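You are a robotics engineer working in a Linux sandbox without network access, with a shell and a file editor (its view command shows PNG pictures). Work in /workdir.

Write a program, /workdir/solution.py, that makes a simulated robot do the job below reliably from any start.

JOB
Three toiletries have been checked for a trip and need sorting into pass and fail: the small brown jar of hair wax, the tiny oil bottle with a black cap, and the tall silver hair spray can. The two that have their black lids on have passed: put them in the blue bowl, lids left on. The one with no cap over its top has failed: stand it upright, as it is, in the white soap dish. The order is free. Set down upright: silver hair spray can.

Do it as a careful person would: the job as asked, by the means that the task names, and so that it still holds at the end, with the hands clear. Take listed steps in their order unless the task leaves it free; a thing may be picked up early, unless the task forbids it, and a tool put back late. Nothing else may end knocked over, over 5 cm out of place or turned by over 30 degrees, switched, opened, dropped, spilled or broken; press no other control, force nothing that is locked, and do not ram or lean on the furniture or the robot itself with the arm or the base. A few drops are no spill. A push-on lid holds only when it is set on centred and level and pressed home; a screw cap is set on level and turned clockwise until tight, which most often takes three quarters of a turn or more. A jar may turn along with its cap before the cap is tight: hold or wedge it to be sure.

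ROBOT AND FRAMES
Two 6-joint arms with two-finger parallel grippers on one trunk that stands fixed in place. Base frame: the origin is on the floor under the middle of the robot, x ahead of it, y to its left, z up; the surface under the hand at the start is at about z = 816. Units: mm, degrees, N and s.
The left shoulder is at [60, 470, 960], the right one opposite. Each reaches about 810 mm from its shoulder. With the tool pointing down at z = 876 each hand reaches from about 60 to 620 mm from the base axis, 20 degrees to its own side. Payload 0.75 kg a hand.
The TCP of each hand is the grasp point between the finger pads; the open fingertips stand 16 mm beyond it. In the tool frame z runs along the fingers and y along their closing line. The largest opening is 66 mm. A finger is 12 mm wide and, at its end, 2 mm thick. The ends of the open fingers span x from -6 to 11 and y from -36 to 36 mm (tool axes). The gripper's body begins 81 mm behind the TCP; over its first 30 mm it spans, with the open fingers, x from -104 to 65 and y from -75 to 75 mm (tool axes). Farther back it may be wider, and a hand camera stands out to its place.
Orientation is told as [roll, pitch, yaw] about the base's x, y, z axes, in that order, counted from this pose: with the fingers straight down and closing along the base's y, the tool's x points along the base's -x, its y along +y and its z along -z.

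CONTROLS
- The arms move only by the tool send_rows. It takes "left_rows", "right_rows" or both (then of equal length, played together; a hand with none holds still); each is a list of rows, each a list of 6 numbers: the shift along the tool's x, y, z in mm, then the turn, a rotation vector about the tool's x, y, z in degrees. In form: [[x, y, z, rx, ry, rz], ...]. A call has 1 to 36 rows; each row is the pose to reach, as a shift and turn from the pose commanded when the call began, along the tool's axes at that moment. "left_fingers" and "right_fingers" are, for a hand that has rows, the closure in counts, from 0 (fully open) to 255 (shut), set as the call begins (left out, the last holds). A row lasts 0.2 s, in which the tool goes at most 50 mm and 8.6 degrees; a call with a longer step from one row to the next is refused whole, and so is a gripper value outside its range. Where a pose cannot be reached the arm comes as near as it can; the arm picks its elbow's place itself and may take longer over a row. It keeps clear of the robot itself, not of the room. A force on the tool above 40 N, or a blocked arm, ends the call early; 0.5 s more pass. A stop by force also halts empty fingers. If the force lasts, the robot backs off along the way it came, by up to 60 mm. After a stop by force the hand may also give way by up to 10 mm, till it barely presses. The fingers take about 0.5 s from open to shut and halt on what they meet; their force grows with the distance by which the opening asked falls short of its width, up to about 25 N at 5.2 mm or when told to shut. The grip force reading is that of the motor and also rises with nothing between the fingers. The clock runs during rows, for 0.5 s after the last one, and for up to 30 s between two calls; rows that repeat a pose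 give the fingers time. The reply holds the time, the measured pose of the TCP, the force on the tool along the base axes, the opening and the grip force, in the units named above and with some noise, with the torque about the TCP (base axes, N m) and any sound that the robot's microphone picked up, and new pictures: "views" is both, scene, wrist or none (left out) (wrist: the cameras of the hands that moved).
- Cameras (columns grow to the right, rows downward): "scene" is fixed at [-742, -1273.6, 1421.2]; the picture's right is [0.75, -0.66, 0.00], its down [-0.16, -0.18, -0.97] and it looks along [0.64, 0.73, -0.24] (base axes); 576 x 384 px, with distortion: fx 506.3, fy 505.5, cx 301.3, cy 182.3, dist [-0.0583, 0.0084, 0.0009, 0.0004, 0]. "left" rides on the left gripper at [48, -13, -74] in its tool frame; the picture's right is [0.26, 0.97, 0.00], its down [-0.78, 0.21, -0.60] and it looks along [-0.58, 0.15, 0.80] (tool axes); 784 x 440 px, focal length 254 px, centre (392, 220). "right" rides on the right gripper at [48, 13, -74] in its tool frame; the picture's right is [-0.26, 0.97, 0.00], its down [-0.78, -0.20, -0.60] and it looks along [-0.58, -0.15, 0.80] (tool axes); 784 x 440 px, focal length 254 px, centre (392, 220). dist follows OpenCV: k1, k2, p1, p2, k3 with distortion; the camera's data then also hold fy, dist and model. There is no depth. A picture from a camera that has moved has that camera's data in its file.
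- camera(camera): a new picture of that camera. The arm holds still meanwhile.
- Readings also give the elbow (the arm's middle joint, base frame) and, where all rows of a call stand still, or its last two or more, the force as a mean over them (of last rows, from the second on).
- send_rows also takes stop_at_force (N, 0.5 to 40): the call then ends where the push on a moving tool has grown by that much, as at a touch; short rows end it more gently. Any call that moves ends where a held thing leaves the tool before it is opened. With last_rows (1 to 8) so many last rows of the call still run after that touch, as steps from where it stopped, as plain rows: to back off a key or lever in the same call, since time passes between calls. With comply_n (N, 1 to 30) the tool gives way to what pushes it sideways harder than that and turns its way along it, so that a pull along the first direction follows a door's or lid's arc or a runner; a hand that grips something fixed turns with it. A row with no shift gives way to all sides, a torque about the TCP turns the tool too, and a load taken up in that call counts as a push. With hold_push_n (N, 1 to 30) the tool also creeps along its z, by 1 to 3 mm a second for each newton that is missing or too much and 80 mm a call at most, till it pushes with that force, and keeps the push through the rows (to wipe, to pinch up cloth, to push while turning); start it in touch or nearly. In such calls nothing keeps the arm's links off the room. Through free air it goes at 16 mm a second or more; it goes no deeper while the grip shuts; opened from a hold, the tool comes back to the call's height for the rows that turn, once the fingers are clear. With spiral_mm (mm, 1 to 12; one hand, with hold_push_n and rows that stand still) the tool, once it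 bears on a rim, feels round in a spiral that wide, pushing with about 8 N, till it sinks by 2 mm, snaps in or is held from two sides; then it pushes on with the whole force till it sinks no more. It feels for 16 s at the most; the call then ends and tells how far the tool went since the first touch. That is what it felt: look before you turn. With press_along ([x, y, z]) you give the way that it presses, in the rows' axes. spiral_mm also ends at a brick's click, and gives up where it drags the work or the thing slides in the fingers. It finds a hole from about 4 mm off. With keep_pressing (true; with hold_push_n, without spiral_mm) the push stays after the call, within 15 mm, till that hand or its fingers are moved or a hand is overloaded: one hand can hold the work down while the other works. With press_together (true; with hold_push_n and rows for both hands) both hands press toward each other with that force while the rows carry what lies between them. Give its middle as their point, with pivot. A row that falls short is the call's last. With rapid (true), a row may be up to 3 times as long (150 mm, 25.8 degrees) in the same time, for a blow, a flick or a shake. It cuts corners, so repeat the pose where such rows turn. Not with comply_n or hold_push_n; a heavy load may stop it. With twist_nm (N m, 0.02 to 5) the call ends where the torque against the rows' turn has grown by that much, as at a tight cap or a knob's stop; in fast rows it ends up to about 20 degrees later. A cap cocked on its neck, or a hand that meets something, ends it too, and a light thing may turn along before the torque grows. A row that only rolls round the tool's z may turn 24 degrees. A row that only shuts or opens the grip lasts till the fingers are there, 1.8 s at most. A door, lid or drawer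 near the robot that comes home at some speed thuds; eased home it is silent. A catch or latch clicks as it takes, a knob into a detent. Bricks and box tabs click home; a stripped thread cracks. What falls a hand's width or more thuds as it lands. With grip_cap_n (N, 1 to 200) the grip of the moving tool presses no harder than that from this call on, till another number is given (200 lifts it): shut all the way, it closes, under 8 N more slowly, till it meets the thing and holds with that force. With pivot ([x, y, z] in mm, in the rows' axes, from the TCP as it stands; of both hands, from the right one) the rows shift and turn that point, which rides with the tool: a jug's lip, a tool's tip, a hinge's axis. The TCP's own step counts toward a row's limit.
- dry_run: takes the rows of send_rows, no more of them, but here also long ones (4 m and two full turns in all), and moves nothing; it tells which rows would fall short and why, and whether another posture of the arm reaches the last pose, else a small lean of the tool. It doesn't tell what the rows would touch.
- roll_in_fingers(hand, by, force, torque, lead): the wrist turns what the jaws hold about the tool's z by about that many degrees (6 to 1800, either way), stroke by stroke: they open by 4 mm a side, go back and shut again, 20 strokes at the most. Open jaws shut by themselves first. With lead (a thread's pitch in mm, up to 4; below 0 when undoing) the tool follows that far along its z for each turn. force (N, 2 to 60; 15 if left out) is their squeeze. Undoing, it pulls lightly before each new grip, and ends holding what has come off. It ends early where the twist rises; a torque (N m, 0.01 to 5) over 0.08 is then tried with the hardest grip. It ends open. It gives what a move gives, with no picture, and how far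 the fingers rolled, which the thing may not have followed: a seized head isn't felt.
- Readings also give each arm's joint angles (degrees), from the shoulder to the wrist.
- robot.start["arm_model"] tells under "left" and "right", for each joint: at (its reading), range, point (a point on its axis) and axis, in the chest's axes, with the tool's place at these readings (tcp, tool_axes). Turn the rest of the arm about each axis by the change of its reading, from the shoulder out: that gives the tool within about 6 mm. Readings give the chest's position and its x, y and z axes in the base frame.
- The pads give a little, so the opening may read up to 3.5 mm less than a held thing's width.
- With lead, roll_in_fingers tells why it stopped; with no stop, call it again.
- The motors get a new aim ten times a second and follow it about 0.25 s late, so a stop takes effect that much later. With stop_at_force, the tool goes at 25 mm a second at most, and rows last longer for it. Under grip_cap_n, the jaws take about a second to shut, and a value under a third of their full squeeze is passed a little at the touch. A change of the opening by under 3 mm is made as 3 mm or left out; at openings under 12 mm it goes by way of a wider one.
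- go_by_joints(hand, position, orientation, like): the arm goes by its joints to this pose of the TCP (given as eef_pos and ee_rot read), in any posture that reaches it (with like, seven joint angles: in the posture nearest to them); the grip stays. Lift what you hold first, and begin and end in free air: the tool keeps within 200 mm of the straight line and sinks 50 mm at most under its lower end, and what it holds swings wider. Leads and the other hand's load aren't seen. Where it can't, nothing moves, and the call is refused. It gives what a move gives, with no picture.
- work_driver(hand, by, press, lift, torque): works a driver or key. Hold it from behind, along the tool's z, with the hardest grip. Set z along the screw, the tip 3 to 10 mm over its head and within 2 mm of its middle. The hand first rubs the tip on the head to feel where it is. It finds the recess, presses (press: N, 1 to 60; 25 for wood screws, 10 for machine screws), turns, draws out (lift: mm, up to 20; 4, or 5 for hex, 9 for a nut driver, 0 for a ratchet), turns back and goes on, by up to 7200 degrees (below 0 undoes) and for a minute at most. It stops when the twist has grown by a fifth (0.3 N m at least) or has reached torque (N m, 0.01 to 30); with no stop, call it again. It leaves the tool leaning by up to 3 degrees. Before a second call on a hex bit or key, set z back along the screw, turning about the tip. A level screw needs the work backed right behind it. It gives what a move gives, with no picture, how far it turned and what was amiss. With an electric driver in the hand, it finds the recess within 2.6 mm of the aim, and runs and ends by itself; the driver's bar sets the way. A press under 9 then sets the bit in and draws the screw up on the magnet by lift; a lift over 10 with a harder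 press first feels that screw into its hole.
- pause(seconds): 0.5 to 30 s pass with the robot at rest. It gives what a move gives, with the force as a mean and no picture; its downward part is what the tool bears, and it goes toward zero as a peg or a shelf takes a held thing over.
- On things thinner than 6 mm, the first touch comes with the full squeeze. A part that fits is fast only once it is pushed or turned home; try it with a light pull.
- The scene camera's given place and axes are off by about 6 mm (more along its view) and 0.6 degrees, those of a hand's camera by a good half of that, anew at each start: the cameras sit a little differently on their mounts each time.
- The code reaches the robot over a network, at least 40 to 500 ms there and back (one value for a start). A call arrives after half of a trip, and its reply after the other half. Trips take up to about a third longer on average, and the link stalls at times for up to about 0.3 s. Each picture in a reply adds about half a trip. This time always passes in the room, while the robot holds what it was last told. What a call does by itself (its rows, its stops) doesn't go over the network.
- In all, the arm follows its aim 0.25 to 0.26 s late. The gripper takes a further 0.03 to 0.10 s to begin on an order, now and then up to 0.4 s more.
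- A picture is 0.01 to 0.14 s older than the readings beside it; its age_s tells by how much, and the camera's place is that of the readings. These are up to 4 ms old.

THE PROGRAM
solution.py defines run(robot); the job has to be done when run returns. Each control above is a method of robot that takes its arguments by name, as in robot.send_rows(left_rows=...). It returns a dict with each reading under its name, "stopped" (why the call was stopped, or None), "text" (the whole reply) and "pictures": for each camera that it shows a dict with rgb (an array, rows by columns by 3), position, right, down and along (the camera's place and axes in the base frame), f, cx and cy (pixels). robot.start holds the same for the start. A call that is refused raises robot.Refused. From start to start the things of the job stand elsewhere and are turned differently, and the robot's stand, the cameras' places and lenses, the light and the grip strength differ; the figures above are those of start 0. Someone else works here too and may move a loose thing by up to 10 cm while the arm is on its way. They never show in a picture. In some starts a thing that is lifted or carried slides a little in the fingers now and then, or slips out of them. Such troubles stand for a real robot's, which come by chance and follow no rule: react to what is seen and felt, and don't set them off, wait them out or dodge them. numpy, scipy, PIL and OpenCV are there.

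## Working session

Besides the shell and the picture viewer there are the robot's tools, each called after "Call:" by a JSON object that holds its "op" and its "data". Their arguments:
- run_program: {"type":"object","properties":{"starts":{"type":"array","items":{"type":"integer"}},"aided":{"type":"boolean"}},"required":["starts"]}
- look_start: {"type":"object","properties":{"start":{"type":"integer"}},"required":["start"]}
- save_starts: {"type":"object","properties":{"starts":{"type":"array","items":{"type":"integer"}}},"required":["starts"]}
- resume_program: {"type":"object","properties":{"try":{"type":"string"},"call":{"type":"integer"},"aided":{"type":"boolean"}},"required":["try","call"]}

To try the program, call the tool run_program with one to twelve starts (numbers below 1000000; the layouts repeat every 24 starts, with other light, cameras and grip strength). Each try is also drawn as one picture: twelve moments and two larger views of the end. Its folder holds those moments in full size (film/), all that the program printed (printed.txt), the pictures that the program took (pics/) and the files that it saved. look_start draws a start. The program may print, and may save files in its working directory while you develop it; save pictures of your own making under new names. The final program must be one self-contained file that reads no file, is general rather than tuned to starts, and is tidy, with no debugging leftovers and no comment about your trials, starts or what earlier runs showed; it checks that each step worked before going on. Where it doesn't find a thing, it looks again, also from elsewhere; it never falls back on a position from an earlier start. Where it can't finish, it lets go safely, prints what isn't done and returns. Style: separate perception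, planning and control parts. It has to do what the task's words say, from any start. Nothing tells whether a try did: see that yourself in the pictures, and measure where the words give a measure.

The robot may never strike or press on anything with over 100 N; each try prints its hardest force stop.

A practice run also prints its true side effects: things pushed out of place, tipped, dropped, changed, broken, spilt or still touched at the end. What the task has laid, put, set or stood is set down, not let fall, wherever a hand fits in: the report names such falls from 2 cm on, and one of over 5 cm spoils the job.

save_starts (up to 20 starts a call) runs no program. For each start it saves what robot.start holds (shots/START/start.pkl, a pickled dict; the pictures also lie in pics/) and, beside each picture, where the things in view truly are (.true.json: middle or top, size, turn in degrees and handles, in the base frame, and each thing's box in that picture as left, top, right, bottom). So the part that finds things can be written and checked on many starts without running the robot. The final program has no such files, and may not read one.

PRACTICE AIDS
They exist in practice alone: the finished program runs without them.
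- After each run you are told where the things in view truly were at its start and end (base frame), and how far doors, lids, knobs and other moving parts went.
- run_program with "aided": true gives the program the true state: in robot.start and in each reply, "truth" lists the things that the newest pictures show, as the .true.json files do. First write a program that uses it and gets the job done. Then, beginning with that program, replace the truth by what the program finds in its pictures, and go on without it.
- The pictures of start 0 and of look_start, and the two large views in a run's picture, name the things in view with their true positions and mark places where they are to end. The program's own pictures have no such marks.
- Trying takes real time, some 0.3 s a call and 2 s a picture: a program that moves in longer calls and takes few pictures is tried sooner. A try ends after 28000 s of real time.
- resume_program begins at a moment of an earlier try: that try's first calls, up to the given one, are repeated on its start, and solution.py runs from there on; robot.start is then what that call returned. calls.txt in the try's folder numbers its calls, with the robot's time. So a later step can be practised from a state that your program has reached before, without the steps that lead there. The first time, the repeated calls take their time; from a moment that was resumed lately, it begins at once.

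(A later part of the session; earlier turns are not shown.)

```bash
cd /workdir && cat src/60_job.py dev/build.py dev/logwrap.py dev/lg.py dev/tr.py dev/show.py dev/slides.py dev/ed.py dev/exp3.py
```

```text
# ---------------------------------------------------------------- the job

class Job:
    def __init__(self, robot):
        self.arms = [Arm(robot, hand) for hand in HANDS]
        self.scene = Scene()
        self.planner = Planner(self.scene)
        self.done = set()

    def look(self, arm, *wanted, fallen=False):
        """Takes a picture and learns from it about the arm, its load and the scene; tells if it shows what is wanted."""
        shot = arm.shoot()
        view = arm.calibration.view(shot)
        if arm.load:
            arm.in_hand = find_held(view, arm.load, arm.in_hand, arm.calibration.mount)
            view = view.without([carry(arm.pose @ arm.in_hand, arm.load.surface)])
        view.pose = arm.calibration.learn(shot, view)
        seen = self.scene.update(view, [shape for shape in SHAPES if shape is not arm.load], wanted, fallen)
        return all(shape in seen for shape in wanted)

    def park(self, arm):
        goal = park_pose(arm.side)
        if np.linalg.norm(arm.miss(goal)) > 60:
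            arm.move(*self.planner.route(arm, goal))

    def travel(self, arm, goal, descend=True):
        for other in self.arms:
            if other is not arm:
                self.park(other)
        arm.move(*self.planner.route(arm, goal)[:3 if descend else 2])

    def nearest(self, point):
        return min(self.arms, key=lambda arm: np.linalg.norm(point - arm.linkage.shoulder))

    def survey(self):
        for arm in self.arms:
            arm.move(self.planner.lifted(arm, arm.pose, SAFE_Z + 50))
        for arm in self.arms:
            shots = []
            for pose in survey_poses(arm.side):
                arm.move(pose)
                shots.append(arm.shoot())
            arm.calibration.begin(shots)
            arm.calibration.shift = self.scene.offset_of([arm.calibration.view(shot) for shot in shots])
            for shot in shots:
                self.scene.update(arm.calibration.view(shot), SHAPES)

    def find(self, shape, arm=None):
        """Looks from place to place till the thing is surely seen, first where it seems to be."""
        poses = self.scene.poses
        spots, visited = search_spots(poses[shape][:3, 3] if shape in poses else WORK_MIDDLE), []
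        while not self.scene.sure(shape):
            if shape in poses and all(np.linalg.norm(shape.middle(poses[shape]) - spot) > 40 for spot in visited):
                spots.insert(0, shape.middle(poses[shape]))
            if not spots:
                raise Setback(f"the {shape.name} is nowhere to be seen")
            visited.append(spots.pop(0))
            looker = arm or self.nearest(visited[-1])
            vantage = self.planner.vantage(looker, visited[-1], SAFE_Z + 50)
            if vantage is not None:
                self.travel(looker, vantage)
                self.look(looker, shape, fallen=True)

    def next_thing(self):
        """The tall can goes first if it stands nearer to the others than its dish does, else last."""
        poses = self.scene.poses
        small = [shape for shape in (JAR, BOTTLE) if shape not in self.done]
        if CAN not in self.done and (not small or min(apart(poses[CAN], poses[shape]) for shape in small)
                                     < min(apart(poses[DISH], poses[shape]) for shape in small)):
            return CAN
        return small[0]

    def pick(self, arm, shape, grasp):
        def tool():
            return grasp.tool(shape, self.scene.poses[shape])

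        self.travel(arm, hover_over(tool()))
        for standoff in (None, 115, 65):
            aimed = tool()
            if standoff:
                arm.move(backed(aimed, standoff), pace=arm.CARRY)
            if not self.look(arm, shape):
                self.scene.trust[shape] *= 0.5
                raise Setback(f"the {shape.name} is not where it was")
            if apart(tool(), aimed) > 28:
                raise Setback(f"the {shape.name} has been moved")
        arm.settle(backed(tool(), 58), (3, 1.2, 6))
        arm.move(tool(), pace=arm.SLOW)
        if not arm.settle(tool(), (4, 4, 5)):
            raise Setback(f"the fingers did not get round the {shape.name}")
        arm.grip(0)
        if abs(arm.opening - shape.width) > 7:
            raise Setback(f"the fingers did not close on the {shape.name}")
        arm.load, arm.in_hand = shape, np.linalg.inv(arm.pose) @ self.scene.poses[shape]
        arm.in_hand[1, 3] -= carry(arm.in_hand, shape.grip * UP)[1]
        self.scene.forget(shape)

    def put(self, arm, support, toward=None):
        shape = arm.load
        lies = kept_lying(shape, arm.pose @ arm.in_hand)

        def choose():
            berth = self.planner.berth(arm, shape, arm.in_hand, lies, support, toward)[1]
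            if berth is None:
                raise Setback(f"there is no way to set the {shape.name} down")
            return berth

        def tool(height):
            return shifted(berth.pose(self.scene, shape, arm.in_hand, lies) @ np.linalg.inv(arm.in_hand), height * UP)

        berth, wanted = choose(), [support] if support else []
        if support:
            aside = -85 * arm.side * level(berth.heading + 90) if support is DISH else 0
            self.travel(arm, shifted(tool(support.height + 45), aside - 30 * level(berth.heading)), descend=False)
            if not self.look(arm, support):
                self.scene.trust[support] *= 0.5
                self.find(support, arm)
            berth = choose()
        self.travel(arm, tool(support.height + 18 if support else 50))
        self.look(arm, *wanted)
        arm.move(tool(20), pace=arm.SLOW)
        self.look(arm, *wanted)
        arm.touch_down(tool(0))
        self.release(arm, tool(0) @ arm.in_hand)

    def release(self, arm, pose):
        shape = arm.load
        self.scene.note(shape, pose, SURE)
        arm.load = None
        arm.grip(release_opening(shape))
        arm.move(backed(arm.pose, 95), pace=arm.SLOW)
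        arm.grip(FULL_OPENING)

    def inspect(self, shape):
        goal = GOALS[shape]
        point = shape.middle(self.scene.poses[shape])
        arm = self.nearest(point)
        self.travel(arm, self.planner.vantage(arm, point, SAFE_Z + 30))
        return self.look(arm, shape, goal) and self.scene.in_goal(shape)

    def transfer(self, shape):
        """Brings the thing to its goal or, where that can't be done in one go, to a spot from which it can."""
        goal, pose = GOALS[shape], self.scene.poses[shape]
        target = self.scene.poses[goal][:3, 3]
        arm, fallen_can = self.nearest(target), shape is CAN and tilt_of(pose) > 45
        grasp = None if fallen_can else self.planner.transfer(arm, shape, goal)[1]
        if grasp is None:
            goal, target = None, (target + shape.middle(pose)) / 2
            (_, grasp), arm = min(((self.planner.transfer(arm, shape, None, target), arm) for arm in self.arms),
                                  key=lambda option: option[0][0])
        if grasp is None:
            raise Setback(f"there is no way to take the {shape.name}")
        self.pick(arm, shape, grasp)
        self.put(arm, goal, target)

    def recover(self):
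        for arm in self.arms:
            if arm.load and arm.opening < 0.5 * arm.load.width:
                self.scene.note(arm.load, arm.pose @ arm.in_hand, 0.0)
                arm.load = None
            if arm.load:
                self.put(arm, None, arm.pose[:3, 3])
            else:
                arm.grip(FULL_OPENING)
                if arm.pose[2, 3] < SAFE_Z - 20:
                    arm.move(hover_over(arm.pose), pace=arm.CARRY)

    def do(self):
        self.survey()
        for _ in range(8):
            if len(self.done) == len(GOALS):
                break
            try:
                for shape in SHAPES:
                    if shape not in self.done:
                        self.find(shape)
                shape = self.next_thing()
                if not self.scene.in_goal(shape):
                    self.transfer(shape)
                if self.scene.in_goal(shape) and self.inspect(shape):
                    self.done.add(shape)
            except Setback as setback:
                print(f"Setback: {setback}.")
                self.recover()
        for arm in self.arms:
            self.park(arm)


def run(robot):
    job = Job(robot)
    job.do()
    print("Not done:", [shape.name for shape in GOALS if shape not in job.done])
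import glob,sys
src=''.join(open(f).read() for f in sorted(glob.glob('/workdir/src/*.py'))).rstrip()+'\n'
open('/workdir/dev/sol.py','w').write(src)
if len(sys.argv)>1:
    extra=''.join(open('/workdir/dev/'+f).read() for f in sys.argv[1:] if f!='final')
    open('/workdir/solution.py','w').write(src+extra)


# ---- development logger (not part of the final program)
import pickle as _pk, time as _tm, traceback as _tb, sys as _sys, os as _os
_LOG=[]; _VIEWS=[]; _NOTES=[]; _TRUTH={}; _CLOCK=[0.0]
def _note(*a): _NOTES.append('[%d %.0fs] '%(len(_LOG)-1,_CLOCK[0])+' '.join(str(x) for x in a))
def _slim(rep):
    rep=dict(rep)
    tr=rep.get('truth') or []
    for t in tr:
        if isinstance(t,dict) and 'centre' in t: _TRUTH[t['name']]=t
    rep['pictures']={k:{**p,'rgb':cv2.imencode('.png',np.ascontiguousarray(p['rgb']))[1]} for k,p in rep.get('pictures',{}).items() if k!='scene'}
    return rep
class _Rob:
    def __init__(s,r): s.r=r; s.start=r.start; s.Refused=r.Refused; _LOG.append(('start',{},_slim(r.start)))
    def send_rows(s,**k):
        rep=s.r.send_rows(**k); _CLOCK[0]=rep['clock']; _LOG.append((_sys._getframe(2).f_code.co_name+'<'+_sys._getframe(3).f_code.co_name,k,_slim(rep)))
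        if rep['stopped'] or 'out of reach' in rep['text']: _note('STOP',rep['stopped'],rep['text'][:300])
        return rep
np.set_printoptions(precision=1,suppress=True,linewidth=200)
_TN={JAR:'hair wax tin',BOTTLE:'oil dropper bottle',CAN:'hair spray can',BOWL:'small plastic bowl',DISH:'soap dish'}
_SN={JAR:'jar',BOTTLE:'bot',CAN:'can',BOWL:'bowl',DISH:'dish'}
def _dots(im,view,shape,pose,col):
    pts,_=shape.outline(carry(np.linalg.inv(pose),view.eye),4)
    for u in view.pixels(view.in_camera(carry(pose,pts))):
        if np.abs(u).max()<5000: cv2.circle(im,tuple(int(x) for x in np.round(u)),1,col,-1)
_JOB=[None]; _upd=Scene.update
def _update(self,view,shapes,wanted=(),fallen=False):
    before={_SN[k]:(v,self.trust[k]) for k,v in self.poses.items()}; t=_tm.process_time(); seen=_upd(self,view,shapes,wanted,fallen); im=view.rgb[...,::-1].copy(); txt=[]
    for sh,P in self.poses.items():
        _dots(im,view,sh,P,(0,255,0) if sh in seen else (0,0,255))
        if sh in seen or sh in wanted or not self.sure(sh):
            e=''
            if _TN[sh] in _TRUTH: e=' e%s'%np.round(sh.middle(P)[:2]-np.array(_TRUTH[_TN[sh]]['centre'][:2])).astype(int)
            txt.append('%s%s %s t%.0f %.2f%s'%(_SN[sh],'' if sh in seen else '?',np.round(P[:3,3]).astype(int),tilt_of(P),self.trust[sh],e))
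    for u in view.pixels(view.in_camera(COUNTER_SPOTS[self.bare])):
        if np.abs(u).max()<5000: cv2.circle(im,tuple(int(x) for x in np.round(u)),1,(255,0,255),-1)
    for arm in _JOB[0].arms:
        if arm.load:
            P=arm.pose@arm.in_hand; _dots(im,view,arm.load,P,(255,255,0)); txt.append('held %s tilt %.1f'%(carry(arm.in_hand,arm.load.grip*UP),tilt_of(P)))
    _VIEWS.append(dict(i=len(_LOG)-1,pose=view.pose,before=before,wanted=[_SN[w] for w in wanted],arms={a.hand:dict(mount=a.calibration.mount,pose=a.pose,load=a.load and _SN[a.load],in_hand=a.in_hand,w=a.opening) for a in _JOB[0].arms},after={_SN[k]:(v,self.trust[k]) for k,v in self.poses.items()}))
    _os.makedirs('dbg',exist_ok=True); cv2.imwrite('dbg/%03d_%d.jpg'%(len(_LOG)-1,len(_NOTES)),im)
    _note('  look',[_SN[w] for w in wanted],'; '.join(txt),'cpu %.1f'%(_tm.process_time()-t)); return seen
Scene.update=_update
_mv=Arm.move
def _move(self,*w,**k):
    try: _mv(self,*w,**k)
    finally: _note('    mv',self.hand[0],_sys._getframe(1).f_code.co_name,np.round(w[-1][:3,3]).astype(int),'miss',self.miss(w[-1]),'dz %.1f'%(w[-1][2,3]-self.pose[2,3]),'w',self.opening,'Fz',self.upthrust)
Arm.move=_move
def _wrap(name):
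    f=getattr(Job,name)
    def g(self,*a,**k):
        _JOB[0]=self
        if name!='find' or not self.scene.sure(a[0]): _note(name.upper(),*[_SN[x] if isinstance(x,Shape) else x.hand if isinstance(x,Arm) else x for x in a if not isinstance(x,np.ndarray) and not callable(x)])
        try: r=f(self,*a,**k)
        except Setback as e: _note('SETBACK',e); raise
        if name=='survey': _note([(x.calibration.offsets,x.calibration.shift) for x in self.arms])
        if name=='inspect': _note('->',r)
        return r
    setattr(Job,name,g)
for _n in ('survey','find','pick','put','release','inspect','recover','set_aside','put_back'):
    if hasattr(Job,_n): _wrap(_n)
_brt=Planner.berth
def _berth(self,arm,*a,**k):
    r=_brt(self,arm,*a,**k)
    if arm.load: _note('   berth %.0f'%r[0],r[1] and (r[1].offset,round(r[1].heading),r[1].tip))
    return r
Planner.berth=_berth
_run=run
def run(robot):
    try: _run(_Rob(robot))
    except BaseException as e:
        _note(_tb.format_exc()); print('CRASH',repr(e)[:200])
    finally:
        _pk.dump(_LOG,open('log.pkl','wb')); _pk.dump(_VIEWS,open('views.pkl','wb')); open('notes.txt','w').write('\n'.join(_NOTES)+'\n')
from util import *
import glob,sys
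def getlog(name):
    run=glob.glob('/workdir/runs/'+name+'*')[0] if '_' not in name else '/workdir/runs/'+name
    L=pickle.load(open(run+'/log.pkl','rb'))
    for l in L:
        for p in l[2]['pictures'].values(): p['rgb']=cv2.imdecode(p['rgb'],1)
    return L
from lg import *
L=getlog(sys.argv[1]); key={'can':('hair spray can','spray button'),'jar':('hair wax tin','wax tin lid'),'bot':('oil dropper bottle','lid'),'dish':('soap dish',),'bowl':('small plastic bowl',)}[sys.argv[2]]; h=sys.argv[3]
for i in range(int(sys.argv[4]),min(len(L),int(sys.argv[5])+1)):
    r=L[i][2]; T=[t for n in key for t in r.get('truth',[]) if t['name']==n and 'centre' in t]
    print(i,L[i][0],r['clock'],r[h+'_eef_pos'],r[h+'_ee_rot'],'F',r[h+'_force'],'w',r[h+'_gripper_width'],'|',*[(t['centre'],t.get('tilt'),t.get('foot_top_z',[None])[0]) for t in T])
import sys,glob
from mont import mont
run=glob.glob('/workdir/runs/'+sys.argv[1]+'*')[0] if '_' not in sys.argv[1] else '/workdir/runs/'+sys.argv[1]
sc=1.0; ids=sys.argv[2:]
if ids and ids[0].startswith('s'): sc=float(ids[0][1:]); ids=ids[1:]
fs=[f for i in ids for f in sorted(glob.glob(run+'/dbg/%03d_*.jpg'%int(i)))] if ids else sorted(glob.glob(run+'/dbg/*.jpg'))
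mont(fs,'/workdir/view/a.png',min(len(fs),int(2.05/sc)),sc)
from lg import *
for run in sorted(sum([glob.glob('/workdir/runs/'+a+'*') for a in sys.argv[1:]],[])):
    L=pickle.load(open(run+'/log.pkl','rb')); out=[]
    for h in HANDS:
        prev=None
        for i,l in enumerate(L):
            r=l[2]; w=r[h+'_gripper_width']
            closed=l[1].get(h+'_fingers')
            if closed is not None and closed<250:
                if prev: out.append((prev[3],f'{h[0]}:{prev[4]}@{prev[3]} {r["clock"]-prev[5]:.0f}s F{prev[6]} '+' '.join(ev)))
                prev=None
            if closed==255 and w>20:
                T=readpose(r,h); c=[t for t in r['truth'] if t['name'] in('hair spray can','hair wax tin','oil dropper bottle')]
                if not c: continue
                t=min(c,key=lambda t:np.linalg.norm(t['centre']-T[:3,3])); prev=[t['name'],carry(np.linalg.inv(T),np.array(t['centre'])),w,i,t['name'][-3:],r['clock'],r[h+'_grip_force']]; ev=[]
            elif prev:
                t=[t for t in r['truth'] if t['name']==prev[0]]
                if t:
                    p=carry(np.linalg.inv(readpose(r,h)),np.array(t[0]['centre']))
                    if np.linalg.norm(p-prev[1])>3.2: ev.append(f'[{i} +{r["clock"]-prev[5]:.0f}s {np.round(p-prev[1]).astype(int)} w{w}]')
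                    prev[1]=p
    print(run.split('/')[-1]); [print('   ',o[1]) for o in sorted(out)]
def sub(p,*pairs):
    p='/workdir/'+p; s=open(p).read()
    for a,b in pairs:
        assert s.count(a)==1,(p,a,s.count(a)); s=s.replace(a,b)
    open(p,'w').write(s)
def between(p,a,b,new):
    p='/workdir/'+p; s=open(p).read(); i=s.index(a); j=s.index(b,i+1) if b else len(s)
    open(p,'w').write(s[:i]+new+s[j:])

def _exp(robot):
    job=Job(robot); _JOB[0]=job; job.survey(); arm=job.arms[0]
    job.find(CAN)
    CAN.grip=85
    P=job.scene.poses[CAN]
    g=[g for c,g in [(0,Grasp(arm.heading_to(P[:3,3])+a,60)) for a in (0,15,-15,30,-30,45,-45,60)] if job.planner._strain(arm,[backed(g.tool(CAN,P),b) for b in (0,40,80,120)],hand_points(66),[CAN])<60]
    g=g[0]; tool=lambda: g.tool(CAN,job.scene.poses[CAN])
    job.travel(arm,job.planner.lifted(arm,backed(tool(),90),1080))
    arm.move(backed(tool(),90)); job.look(arm,CAN); arm.move(backed(tool(),60)); job.look(arm,CAN)
    arm.move(tool(),pace=7); arm.grip(0); arm.load=CAN; arm.in_hand=np.linalg.inv(arm.pose)@job.scene.poses[CAN]
    T=arm.pose; out=[]
    def rec():
        t=_TRUTH['hair spray can']; out.append('%.0f:%.0f/%.0f/t%d/w%.0f'%(_CLOCK[0],arm.pose[2,3]-T[2,3],arm.pose[2,3]-T[2,3]-(t['centre'][2]-910),t['tilt'],arm.opening))
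    try:
        for z in range(15,136,15): arm.move(shifted(T,z*UP)); rec()
        for k in list(range(1,6))+list(range(4,-1,-1)): arm.move(shifted(T,[0,-20*k,135])); rec()
        for z in range(120,70,-15): arm.move(shifted(T,z*UP)); rec()
    except Setback as e: rec(); out.append(str(e))
    print(' '.join(out))
_run=_exp
```

```bash
cd /workdir && python3 dev/build.py logwrap.py && cd dev && python3 slides.py 006 007 008 && cat util.py | head -60
```

```text
006_start0
    l:can@19 21s F24.9 
    r:tin@47 25s F24.5 [48 +5s [ 3 -5 -1] w51.1]
    r:tle@76 29s F24.5 [77 +6s [ 3 -5 -2] w30.7]
006_start11
    l:can@19 26s F24.9 
    r:tin@50 28s F25.3 [51 +5s [ 3 -7 26] w53.0]
    r:tle@80 32s F25.1 [81 +7s [ 1 -6 -2] w30.5]
006_start2
    l:can@19 25s F23.5 [22 +8s [2 2 1] w45.4]
    r:tin@48 30s F23.7 [49 +6s [1 2 5] w51.1]
007_start1
    l:can@19 10s F33.0 [20 +4s [ 8 -2 43] w39.4] [22 +8s [-85  34  83] w0.0]
    r:tin@54 22s F33.3 
    l:tle@82 18s F32.9 
    l:tle@105 18s F32.8 
    r:tle@130 39s F33.0 [131 +8s [-8  0  1] w30.0] [135 +16s [ -3   2 -14] w30.0] [137 +23s [ 7 -3  4] w30.0]
    r:tle@160 20s F33.0 
    r:tle@186 18s F33.3 
    r:tle@211 20s F33.0 
007_start2
    l:can@19 24s F22.5 [20 +4s [0 1 4] w45.4]
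    r:tin@48 27s F22.9 [49 +6s [2 1 3] w51.1]
    l:tle@75 20s F22.7 
    l:tle@97 17s F23.2 
    l:tle@119 17s F23.1 
    l:tle@141 20s F22.7 
    l:tle@166 18s F22.5 
    l:tle@189 16s F23.0 
007_start3
    l:can@22 5s F20.4 [23 +3s [ -2   3 142] w0.0]
007_start4
    l:can@20 25s F32.6 
    r:tin@49 28s F33.3 
    r:tle@77 22s F32.5 
    r:tle@99 20s F32.9 
    r:tle@121 24s F32.9 
    r:tle@147 24s F33.0 
    r:tle@172 19s F32.8 
    r:tle@195 13s F32.8 
007_start5
    l:can@19 4s F32.0 [20 +2s [13  1 62] w14.0]
    l:can@35 23s F32.4 
    r:tin@65 24s F32.7 [66 +5s [-3  0  4] w51.2]
    l:tle@93 18s F31.8 [94 +4s [ 4  0 19] w30.0]
    r:tle@117 27s F31.5 
    r:tle@145 16s F32.6 
    r:tle@168 34s F31.9 [173 +12s [ -5  -1 -17] w30.2] [175 +15s [19  1 -2] w30.4] [178 +22s [4 2 6] w30.0]
007_start6
    l:can@19 22s F23.3 
    r:tin@46 25s F23.1 [47 +5s [1 6 2] w51.2] [51 +13s [-1 -3 -1] w51.2]
    l:tle@75 19s F23.5 
    l:tle@98 16s F22.9 
    l:tle@121 16s F23.0 
    l:tle@142 20s F23.0 
    l:tle@166 16s F23.0 
    l:tle@188 17s F23.4 
007_start7
    l:can@19 23s F32.9 
    r:tin@48 23s F33.0 
    l:tle@76 19s F32.3 
    l:tle@100 20s F33.1 
    l:tle@123 18s F33.4 
    l:tle@146 17s F33.2 
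    l:tle@169 17s F33.1 
    l:tle@192 17s F33.0 
007_start8
    l:can@21 22s F20.9 [22 +5s [1 2 3] w45.4] [30 +18s [0 0 4] w45.5]
    r:tin@48 22s F20.7 
    l:tle@74 21s F21.2 
    r:tle@100 18s F21.4 
    l:tle@125 18s F21.0 
    l:tle@149 20s F20.7 
    l:tle@175 22s F21.2 
    l:tle@201 18s F20.4 
008_start1
008_start3
008_start5
from sol import *
import pickle, json, time
from mont import mont
np.set_printoptions(precision=1,suppress=True,linewidth=200)
WR=np.array([0,0,-200.])
NAMES={JAR:'hair wax tin',BOTTLE:'oil dropper bottle',CAN:'hair spray can',BOWL:'small plastic bowl',DISH:'soap dish'}
def readpose(rep,h): return pose_of(rep[h+'_eef_pos'],Rotation.from_euler('xyz',rep[h+'_ee_rot'],degrees=True).as_matrix()@FINGERS_DOWN)
def campose(p): return pose_of(p['position'],np.c_[p['right'],p['down'],p['along']])
def truepose(t): return pose_of([*t['centre'][:2],t['foot_top_z'][0]],turn(t['yaw']*UP))
def draw(im,view,shape,pose,col=(0,0,255),k=1,off=(0,0),step=2):
    pts,_=shape.outline(carry(np.linalg.inv(pose),view.eye),step)
    for u in view.pixels(view.in_camera(carry(pose,pts))):
        u=(u-off+.5)*k-.5
        if np.abs(u).max()<5000: cv2.circle(im,tuple(np.round(u).astype(int)),0 if k<2 else 1,col,-1)

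SIG=np.array([1.2,1,1,3.,1.8,2.2])
def views_of(log):
    st0=log[0][2]; last=None; items=[]
    for tag,cmd,rep in log:
        if 'clock' not in rep: rep={**last,**rep}
        last=rep
        items+=[(tag,h,p,readpose(rep,h),rep[h+'_gripper_width']) for h,p in rep['pictures'].items() if h!='scene']
    for hand in HANDS:
        K=Linkage(st0['arm_model'][hand],pose_of(st0['chest position'])); its=[i for i in items if i[1]==hand]
        tag,h,p,T,w=its[0]; M=np.linalg.inv(T)@campose(p); M=measure_mount(View(p,T@M,M,w),M)
        P=np.diag(SIG**2); ls=[straight_lines(View(p,T@M,M,w)) for tag,h,p,T,w in its[1:3]]
        J=K.axes(K.angles(its[2][3])); w0=vote_attitude(np.vstack([l[0] for l in ls]),np.concatenate([l[1] for l in ls]),J@P@J.T,12)
        d=P@J.T@np.linalg.solve(J@P@J.T,w0)
        for tag,h,p,T,w in its[1:]:
            q=K.angles(T); T1=K.pose(q+d); J=K.axes(q+d); Pw=J@P@J.T+.35**2*np.eye(3)
            v=View(p,T1@M,M,w); r,H=measure_attitude(v,Pw); Rt=turn(r)@T1[:3,:3]
            d=d+P@J.T@np.linalg.solve(Pw,r); P=P-P@J.T@H@np.linalg.inv(np.eye(3)+Pw@H)@J@P
            T2=K.pose(q+d); v.tool=T2@turn_about(WR,T2[:3,:3].T@Rt); v.pose=v.tool@M
            v.tag=tag;v.h=h;v.r=r;v.d=d;v.q=q;v.K=K;v.mount=M;v.w=w
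            yield v
def local(v,sh,P0,span=20,step=2.,zs=(0,)):
    g=np.arange(-span,span+.1,step); D=np.stack(np.meshgrid(g,g,zs),-1).reshape(-1,3)
    dist=np.linalg.norm(P0[:3,3]+[0,0,sh.height/2]-v.eye); a,c,vis=match(v,sh,P0[:3,:3],P0[:3,3]+D,int(max(1,round(2.2*254/dist)))); a=a*c
    k=np.argmax(a*np.minimum(vis/.5,1)); return shifted(P0,D[k]),a[k],vis[k]
def load():
    out=[]
    for d in pickle.load(open('views.pkl','rb')):
        v=View(d['pic'],d['pose'],d['mount'],d['w']); v.__dict__.update({k:x for k,x in d.items() if k!='pic'}); yield v
```

```bash
cd /workdir && grep -v "    mv" runs/007_start5/notes.txt | cut -c1-220 | sed -n 1,140p
```

```text
[0 0s] SURVEY
[5 7s]   look [] can [417 138 819] t0 0.76 e[3 8]; dish [431 276 816] t0 0.79 e[3 8] cpu 1.5
[5 7s]   look [] dish [433 276 812] t0 0.79 e[5 8]; jar [382  15 819] t0 0.89 e[2 8]; bot [345  92 812] t0 0.72 e[5 5]; bowl? [ 421 -184  818] t0 0.52 e[ 3 12] cpu 0.8
[9 20s]   look [] can [416 137 816] t0 0.84 e[2 7]; jar [382  14 815] t0 0.90 e[2 7]; bowl [ 420 -187  816] t0 0.90 e[2 9] cpu 0.4
[9 20s]   look [] can [418 139 810] t0 0.84 e[4 9]; jar [383  14 812] t0 0.90 e[3 7]; bot [342  92 816] t0 0.82 e[2 5]; bowl [ 419 -188  817] t0 0.90 e[1 8] cpu 0.3
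[9 20s] [(array([-0.5,  0.2, -0.2,  2.5, -0.3, -0.8]), array([ 0.,  0., -1.])), (array([ 0.5, -0.3,  0.3,  1. ,  0.9, -0.5]), array([12.1,  0.4,  0.9]))]
[9 20s] PICK left can Grasp(heading=np.float64(-42.697070571149034), lean=12)
[12 36s]   look ['can'] can [419 136 821] t0 0.84 e[5 6]; dish [433 273 820] t0 0.79 e[5 5]; jar [385  14 821] t0 0.92 e[5 7]; bot [345  93 821] t0 0.86 e[5 6] cpu 0.4
[14 39s]   look ['can'] can [419 135 821] t0 0.84 e[4 5]; jar [384  12 820] t0 0.93 e[4 5] cpu 0.3
[16 42s]   look ['can'] can [418 134 820] t0 0.84 e[4 4]; jar [384  12 820] t0 0.93 e[4 5]; bot [344  92 821] t0 0.86 e[4 5] cpu 0.4
[19 48s] PUT left dish
[19 48s]    berth 0 (array([0., 0., 0.]), -28, 0)
[20 50s] STOP stopped in row 7 (left hand): the held thing left the tool; the commanded pose is now the measured one clock: 49.8
left_eef_pos: [412.9, 134.4, 1024.7]
left_ee_rot: [-1.7, -11.2, -42.7]
left_force: [-15.2, 13.0, -8.3]
left_moment: [-0.18, -0.19, 0.06]
left_gripper_width: 14.0
left_grip_force: 32.0
left_joint angles: [42.9, 17.8, 0.0, 73.5, 1.7, 77.5, -0.2]
left_elbow: [169.1, 368.9, 1227.1]
right_eef
[20 50s] SETBACK the hair spray can slipped out of the fingers
[20 50s] RECOVER
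[23 56s] FIND can
[25 59s]   look ['can'] dish [431 273 820] t0 0.79 e[3 5]; jar [384  14 821] t0 0.93 e[4 7]; bot [343  92 817] t0 0.87 e[3 5]; can [416 138 821] t0 0.84 e[4 6] cpu 0.4
[25 59s] PICK left can Grasp(heading=np.float64(-42.99150445327196), lean=12)
[27 62s]   look ['can'] dish [435 275 814] t0 0.79 e[7 7]; jar [385  15 821] t0 0.93 e[5 8]; bot [345  90 811] t0 0.87 e[5 3]; can [417 138 821] t0 0.84 e[5 6] cpu 0.4
[29 65s]   look ['can'] jar [385  15 821] t0 0.93 e[6 8]; bot [346  92 816] t0 0.87 e[6 4]; can [418 138 821] t0 0.84 e[6 6] cpu 0.3
[31 68s]   look ['can'] jar [386  14 822] t0 0.93 e[6 7]; bot [346  90 816] t0 0.87 e[6 3]; can [418 137 821] t0 0.84 e[6 5] cpu 0.3
[35 74s] PUT left dish
[35 74s]    berth 0 (array([0., 0., 0.]), -27, 0)
[37 78s]   look ['dish'] dish [434 274 816] t0 0.88 e[5 6]; jar [385  13 819] t0 0.93 e[5 6]; bot [346  91 819] t0 0.87 e[6 4]; held [ 3.7 -0.2  1.3] tilt 0.3 cpu 0.2
[37 78s]    berth 0 (array([0., 0., 0.]), -28, 0)
[39 82s]   look ['dish'] dish [433 274 818] t0 0.88 e[5 6]; jar [385  14 820] t0 0.93 e[5 7]; held [ 3.7 -0.3  1.2] tilt 0.8 cpu 0.2
[41 85s]   look ['dish'] dish [433 274 818] t0 0.88 e[5 6]; jar [384  15 818] t0 0.93 e[5 7]; held [ 3.9 -0.3  2.1] tilt 0.3 cpu 0.1
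[50 95s] RELEASE left
[53 102s] INSPECT can
[55 105s]   look ['can', 'dish'] dish [431 276 818] t0 0.88 e[3 8]; jar [384  15 818] t0 0.93 e[4 8]; bot [343  90 814] t0 0.90 e[3 3]; can [431 274 829] t0 0.86 e[3 8] cpu 0.4
[55 105s] -> True
[55 105s] PICK right jar Grasp(heading=np.float64(71.2704603699334), lean=12)
[58 115s]   look ['jar'] dish [426 268 821] t0 0.88 e[-2  0]; jar [379  15 813] t0 0.93 e[-1  8]; bot [339  96 812] t0 0.90 e[0 9]; can [429 278 821] t0 0.86 e[ 1 12] cpu 0.4
[60 118s]   look ['jar'] dish [425 263 820] t0 0.88 e[-3 -5]; jar [379  14 813] t0 0.93 e[-1  6]; bot [339  92 815] t0 0.90 e[-1  5]; can [427 271 822] t0 0.86 e[-1  4] cpu 0.4
[62 121s]   look ['jar'] dish [426 268 815] t0 0.88 e[-2  0]; jar [379  14 812] t0 0.93 e[-1  7]; can [427 273 824] t0 0.86 e[-1  7] cpu 0.4
[65 127s] PUT right bowl
[65 127s]    berth 5 (array([13.4, 10.5,  0. ]), 38, 0)
[67 133s]   look ['bowl'] bot [343  90 816] t0 0.90 e[3 3]; bowl [ 420 -189  815] t0 0.90 e[2 7]; held [5.9 0.1 1.1] tilt 1.1 cpu 0.5
[67 133s]    berth 2 (array([13.4, 10.5,  0. ]), 38, 0)
[69 136s]   look ['bowl'] bot [342  90 816] t0 0.90 e[2 3]; bowl [ 421 -189  812] t0 0.90 e[3 7]; held [6.1 0.  2.9] tilt 0.6 cpu 0.4
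[71 141s]   look ['bowl'] bowl? [ 421 -189  812] t0 0.90 e[3 7]; held [ 6.4 -0.   2.8] tilt 0.3 cpu 0.5
[78 149s] RELEASE right
[81 156s] INSPECT jar
[83 159s]   look ['jar', 'bowl'] bot [343  91 817] t0 0.92 e[3 4]; bowl [ 424 -188  815] t0 0.90 e[2 7]; jar [ 437 -176  817] t4 0.93 e[ 5 10] cpu 0.7
[83 159s] -> True
[83 159s] PICK left bot Grasp(heading=np.float64(-53.20588083391687), lean=12)
[86 173s]   look ['bot'] bot [348  91 813] t0 0.92 e[9 4]; bowl [ 425 -184  821] t0 0.90 e[ 3 11]; can [434 272 831] t0 0.86 e[6 6]; jar [ 445 -191  818] t4 0.93 e[13 -5] cpu 0.4
[88 176s]   look ['bot'] bot [351  87 812] t0 0.92 e[12  0]; bowl [ 428 -188  820] t0 0.90 e[6 7] cpu 0.7
[90 180s]   look ['bot'] bot [348  91 820] t0 0.92 e[8 4]; bowl [ 426 -185  821] t0 0.90 e[ 4 10]; jar? [ 445 -191  818] t4 0.28 e[13 -5] cpu 1.0
[93 186s] PUT left None
[93 186s]    berth 5 (array([375., -35.,   0.]), -58, 0)
[95 191s]   look [] jar? [ 490 -255  813] t0 0.51 e[ 60 -67]; held [ 6.6 -0.3 22.9] tilt 0.4 cpu 0.7
[97 194s]   look [] bowl [ 422 -183  823] t0 0.90 e[ 0 12]; jar? [ 490 -255  813] t0 0.26 e[ 60 -67]; held [ 6.8 -0.4 22.5] tilt 0.1 cpu 0.8
[104 202s] RELEASE left
[107 209s] PICK right bot Grasp(heading=np.float64(69.10040153353681), lean=6)
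[110 221s]   look ['bot'] dish [428 275 811] t0 0.88 e[0 7]; bowl [ 421 -188  813] t0 0.90 e[-1  7]; can [429 276 820] t0 0.86 e[ 1 10]; jar? [ 490 -255  813] t0 0.26 e[ 60 -67]; bot [367 -34 815] t0 0.70 e[-1  5] cpu 0.
[112 225s]   look ['bot'] dish [427 267 816] t0 0.88 e[-1 -1]; can [428 274 814] t0 0.86 e[1 8]; jar? [ 490 -255  813] t0 0.26 e[ 60 -67]; bot [367 -34 814] t0 0.82 e[-1  5] cpu 0.6
[114 228s]   look ['bot'] dish [424 255 821] t0 0.88 e[ -4 -13]; can [428 272 819] t0 0.86 e[1 6]; jar? [ 490 -255  813] t0 0.26 e[ 60 -67]; bot [369 -33 812] t0 0.84 e[1 6] cpu 0.6
[117 234s] PUT right bowl
[117 234s]    berth 24 (array([26. , 20.3,  0. ]), 38, 0)
[119 240s]   look ['bowl'] bowl [ 424 -188  814] t0 0.90 e[2 7]; jar [ 433 -180  818] t0 0.81 e[3 8]; held [ 4.  -0.3 -1.7] tilt 0.2 cpu 0.6
[119 240s]    berth inf None
[119 240s] SETBACK there is no way to set the oil bottle down
[119 240s] RECOVER
[120 242s] PUT right None
[120 242s]    berth 44 (array([ 350., -310.,    0.]), 29, 0)
[122 247s]   look [] held [ 3.8 -0.4 -1.6] tilt 0.9 cpu 0.2
[124 250s]   look [] held [ 3.7 -0.4 -1.5] tilt 0.2 cpu 0.1
[133 260s] RELEASE right
[136 267s] PICK right bot Grasp(heading=np.float64(28.923638707601437), lean=12)
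[138 276s]   look ['bot'] bowl [ 428 -191  813] t0 0.90 e[6 4]; jar [ 432 -184  824] t0 0.81 e[2 4]; bot [ 352 -309  811] t0 0.86 e[7 6] cpu 0.6
[140 280s]   look ['bot'] bowl [ 420 -193  817] t0 0.90 e[-2  2]; jar [ 433 -183  822] t0 0.81 e[3 5]; bot [ 351 -309  813] t0 0.86 e[6 6] cpu 0.6
[142 283s]   look ['bot'] bowl [ 430 -187  812] t0 0.90 e[7 8]; jar [ 443 -175  816] t0 0.81 e[13 13]; bot [ 350 -309  814] t0 0.88 e[5 6] cpu 0.6
[145 289s] PUT right None
[145 289s]    berth 21 (array([ 350., -310.,    0.]), 29, 0)
[147 293s]   look [] held [ 2.2  0.1 -3.8] tilt 0.6 cpu 0.2
[149 296s]   look [] held [ 2.3  0.1 -3.9] tilt 0.6 cpu 0.2
[156 304s] RELEASE right
[159 311s] PICK right bot Grasp(heading=np.float64(28.92363870760143), lean=12)
[161 320s]   look ['bot'] bowl [ 429 -185  813] t0 0.90 e[ 7 10]; jar [ 434 -181  824] t0 0.81 e[4 7]; bot [ 355 -306  811] t0 0.84 e[8 8] cpu 0.5
[163 323s]   look ['bot'] bowl [ 419 -193  818] t0 0.90 e[-3  2]; jar [ 433 -182  822] t0 0.81 e[3 6]; bot [ 353 -308  813] t0 0.84 e[6 6] cpu 0.6
[165 326s]   look ['bot'] bowl [ 420 -192  816] t0 0.90 e[-2  3]; jar [ 443 -174  816] t0 0.81 e[13 14]; bot [ 352 -308  815] t0 0.87 e[5 6] cpu 0.4
[168 332s] PUT right bowl
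[168 332s]    berth 68 (array([-12.7,  -9.8,   0. ]), 38, 0)
[170 337s]   look ['bowl'] bowl [ 423 -188  814] t0 0.90 e[1 7]; held [ 4.3  0.3 -1.5] tilt 0.4 cpu 0.4
[170 337s]    berth 100 (array([-17.4, -13.5,   0. ]), 38, 0)
[172 340s]   look ['bowl'] bowl [ 424 -187  812] t0 0.90 e[2 8]; held [ 4.9  0.4 -0.2] tilt 1.4 cpu 0.3
[174 345s]   look ['bowl'] bowl [ 423 -189  811] t0 0.90 e[1 6]; held [9.8 0.4 9.9] tilt 23.7 cpu 0.2
[176 348s] STOP stopped in row 2 (right hand): the force on the tool passed its limit at 47 N (the readings are from after the stop); the commanded pose is now the measured one clock: 348.5
left_eef_pos: [285.7, 414.2, 1137.1]
left_ee_rot: [-2.9, 0.8, -1.8]
left_force: [0.7, 0.5, -0.6]
left_moment: [-0.01, 0.01, -0.01]
left_gripper_width: 66.0
left_grip_force: 0.0
left_joint angles: [11.3, -21.9, 0.0, 97.2, 3.1, 105.0, 10.3]
left_elbow: [4.0, 481.0, 1261.1]
right_eef_pos: 
[176 348s] SETBACK the right arm stopped: stopped in row 2 (right hand): the force on the tool passed its limit at 47 N (the readings are from after the stop); the commanded pose is now the measured one
[176 348s] RECOVER
[177 350s] PUT right None
[177 350s]    berth 45 (array([ 350., -310.,    0.]), 44, 0)
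[179 355s]   look [] bowl [ 415 -195  818] t0 0.90 e[-7  0]; jar [ 431 -183  820] t0 0.81 e[2 5]; held [13.7  0.7  6. ] tilt 16.1 cpu 0.4
[181 358s]   look [] held [14.6  0.9  5. ] tilt 0.5 cpu 0.3
[187 365s] RELEASE right
[190 371s] PICK right bot Grasp(heading=np.float64(28.923638707601437), lean=12)
[192 383s]   look ['bot'] bowl [ 425 -189  816] t0 0.90 e[3 4]; jar [ 428 -185  830] t0 0.81 e[-2  1]; bot? [ 350 -310  816] t0 0.28 e[33 52] cpu 0.7
[192 383s] SETBACK the oil bottle is not where it was
[192 383s] RECOVER
```

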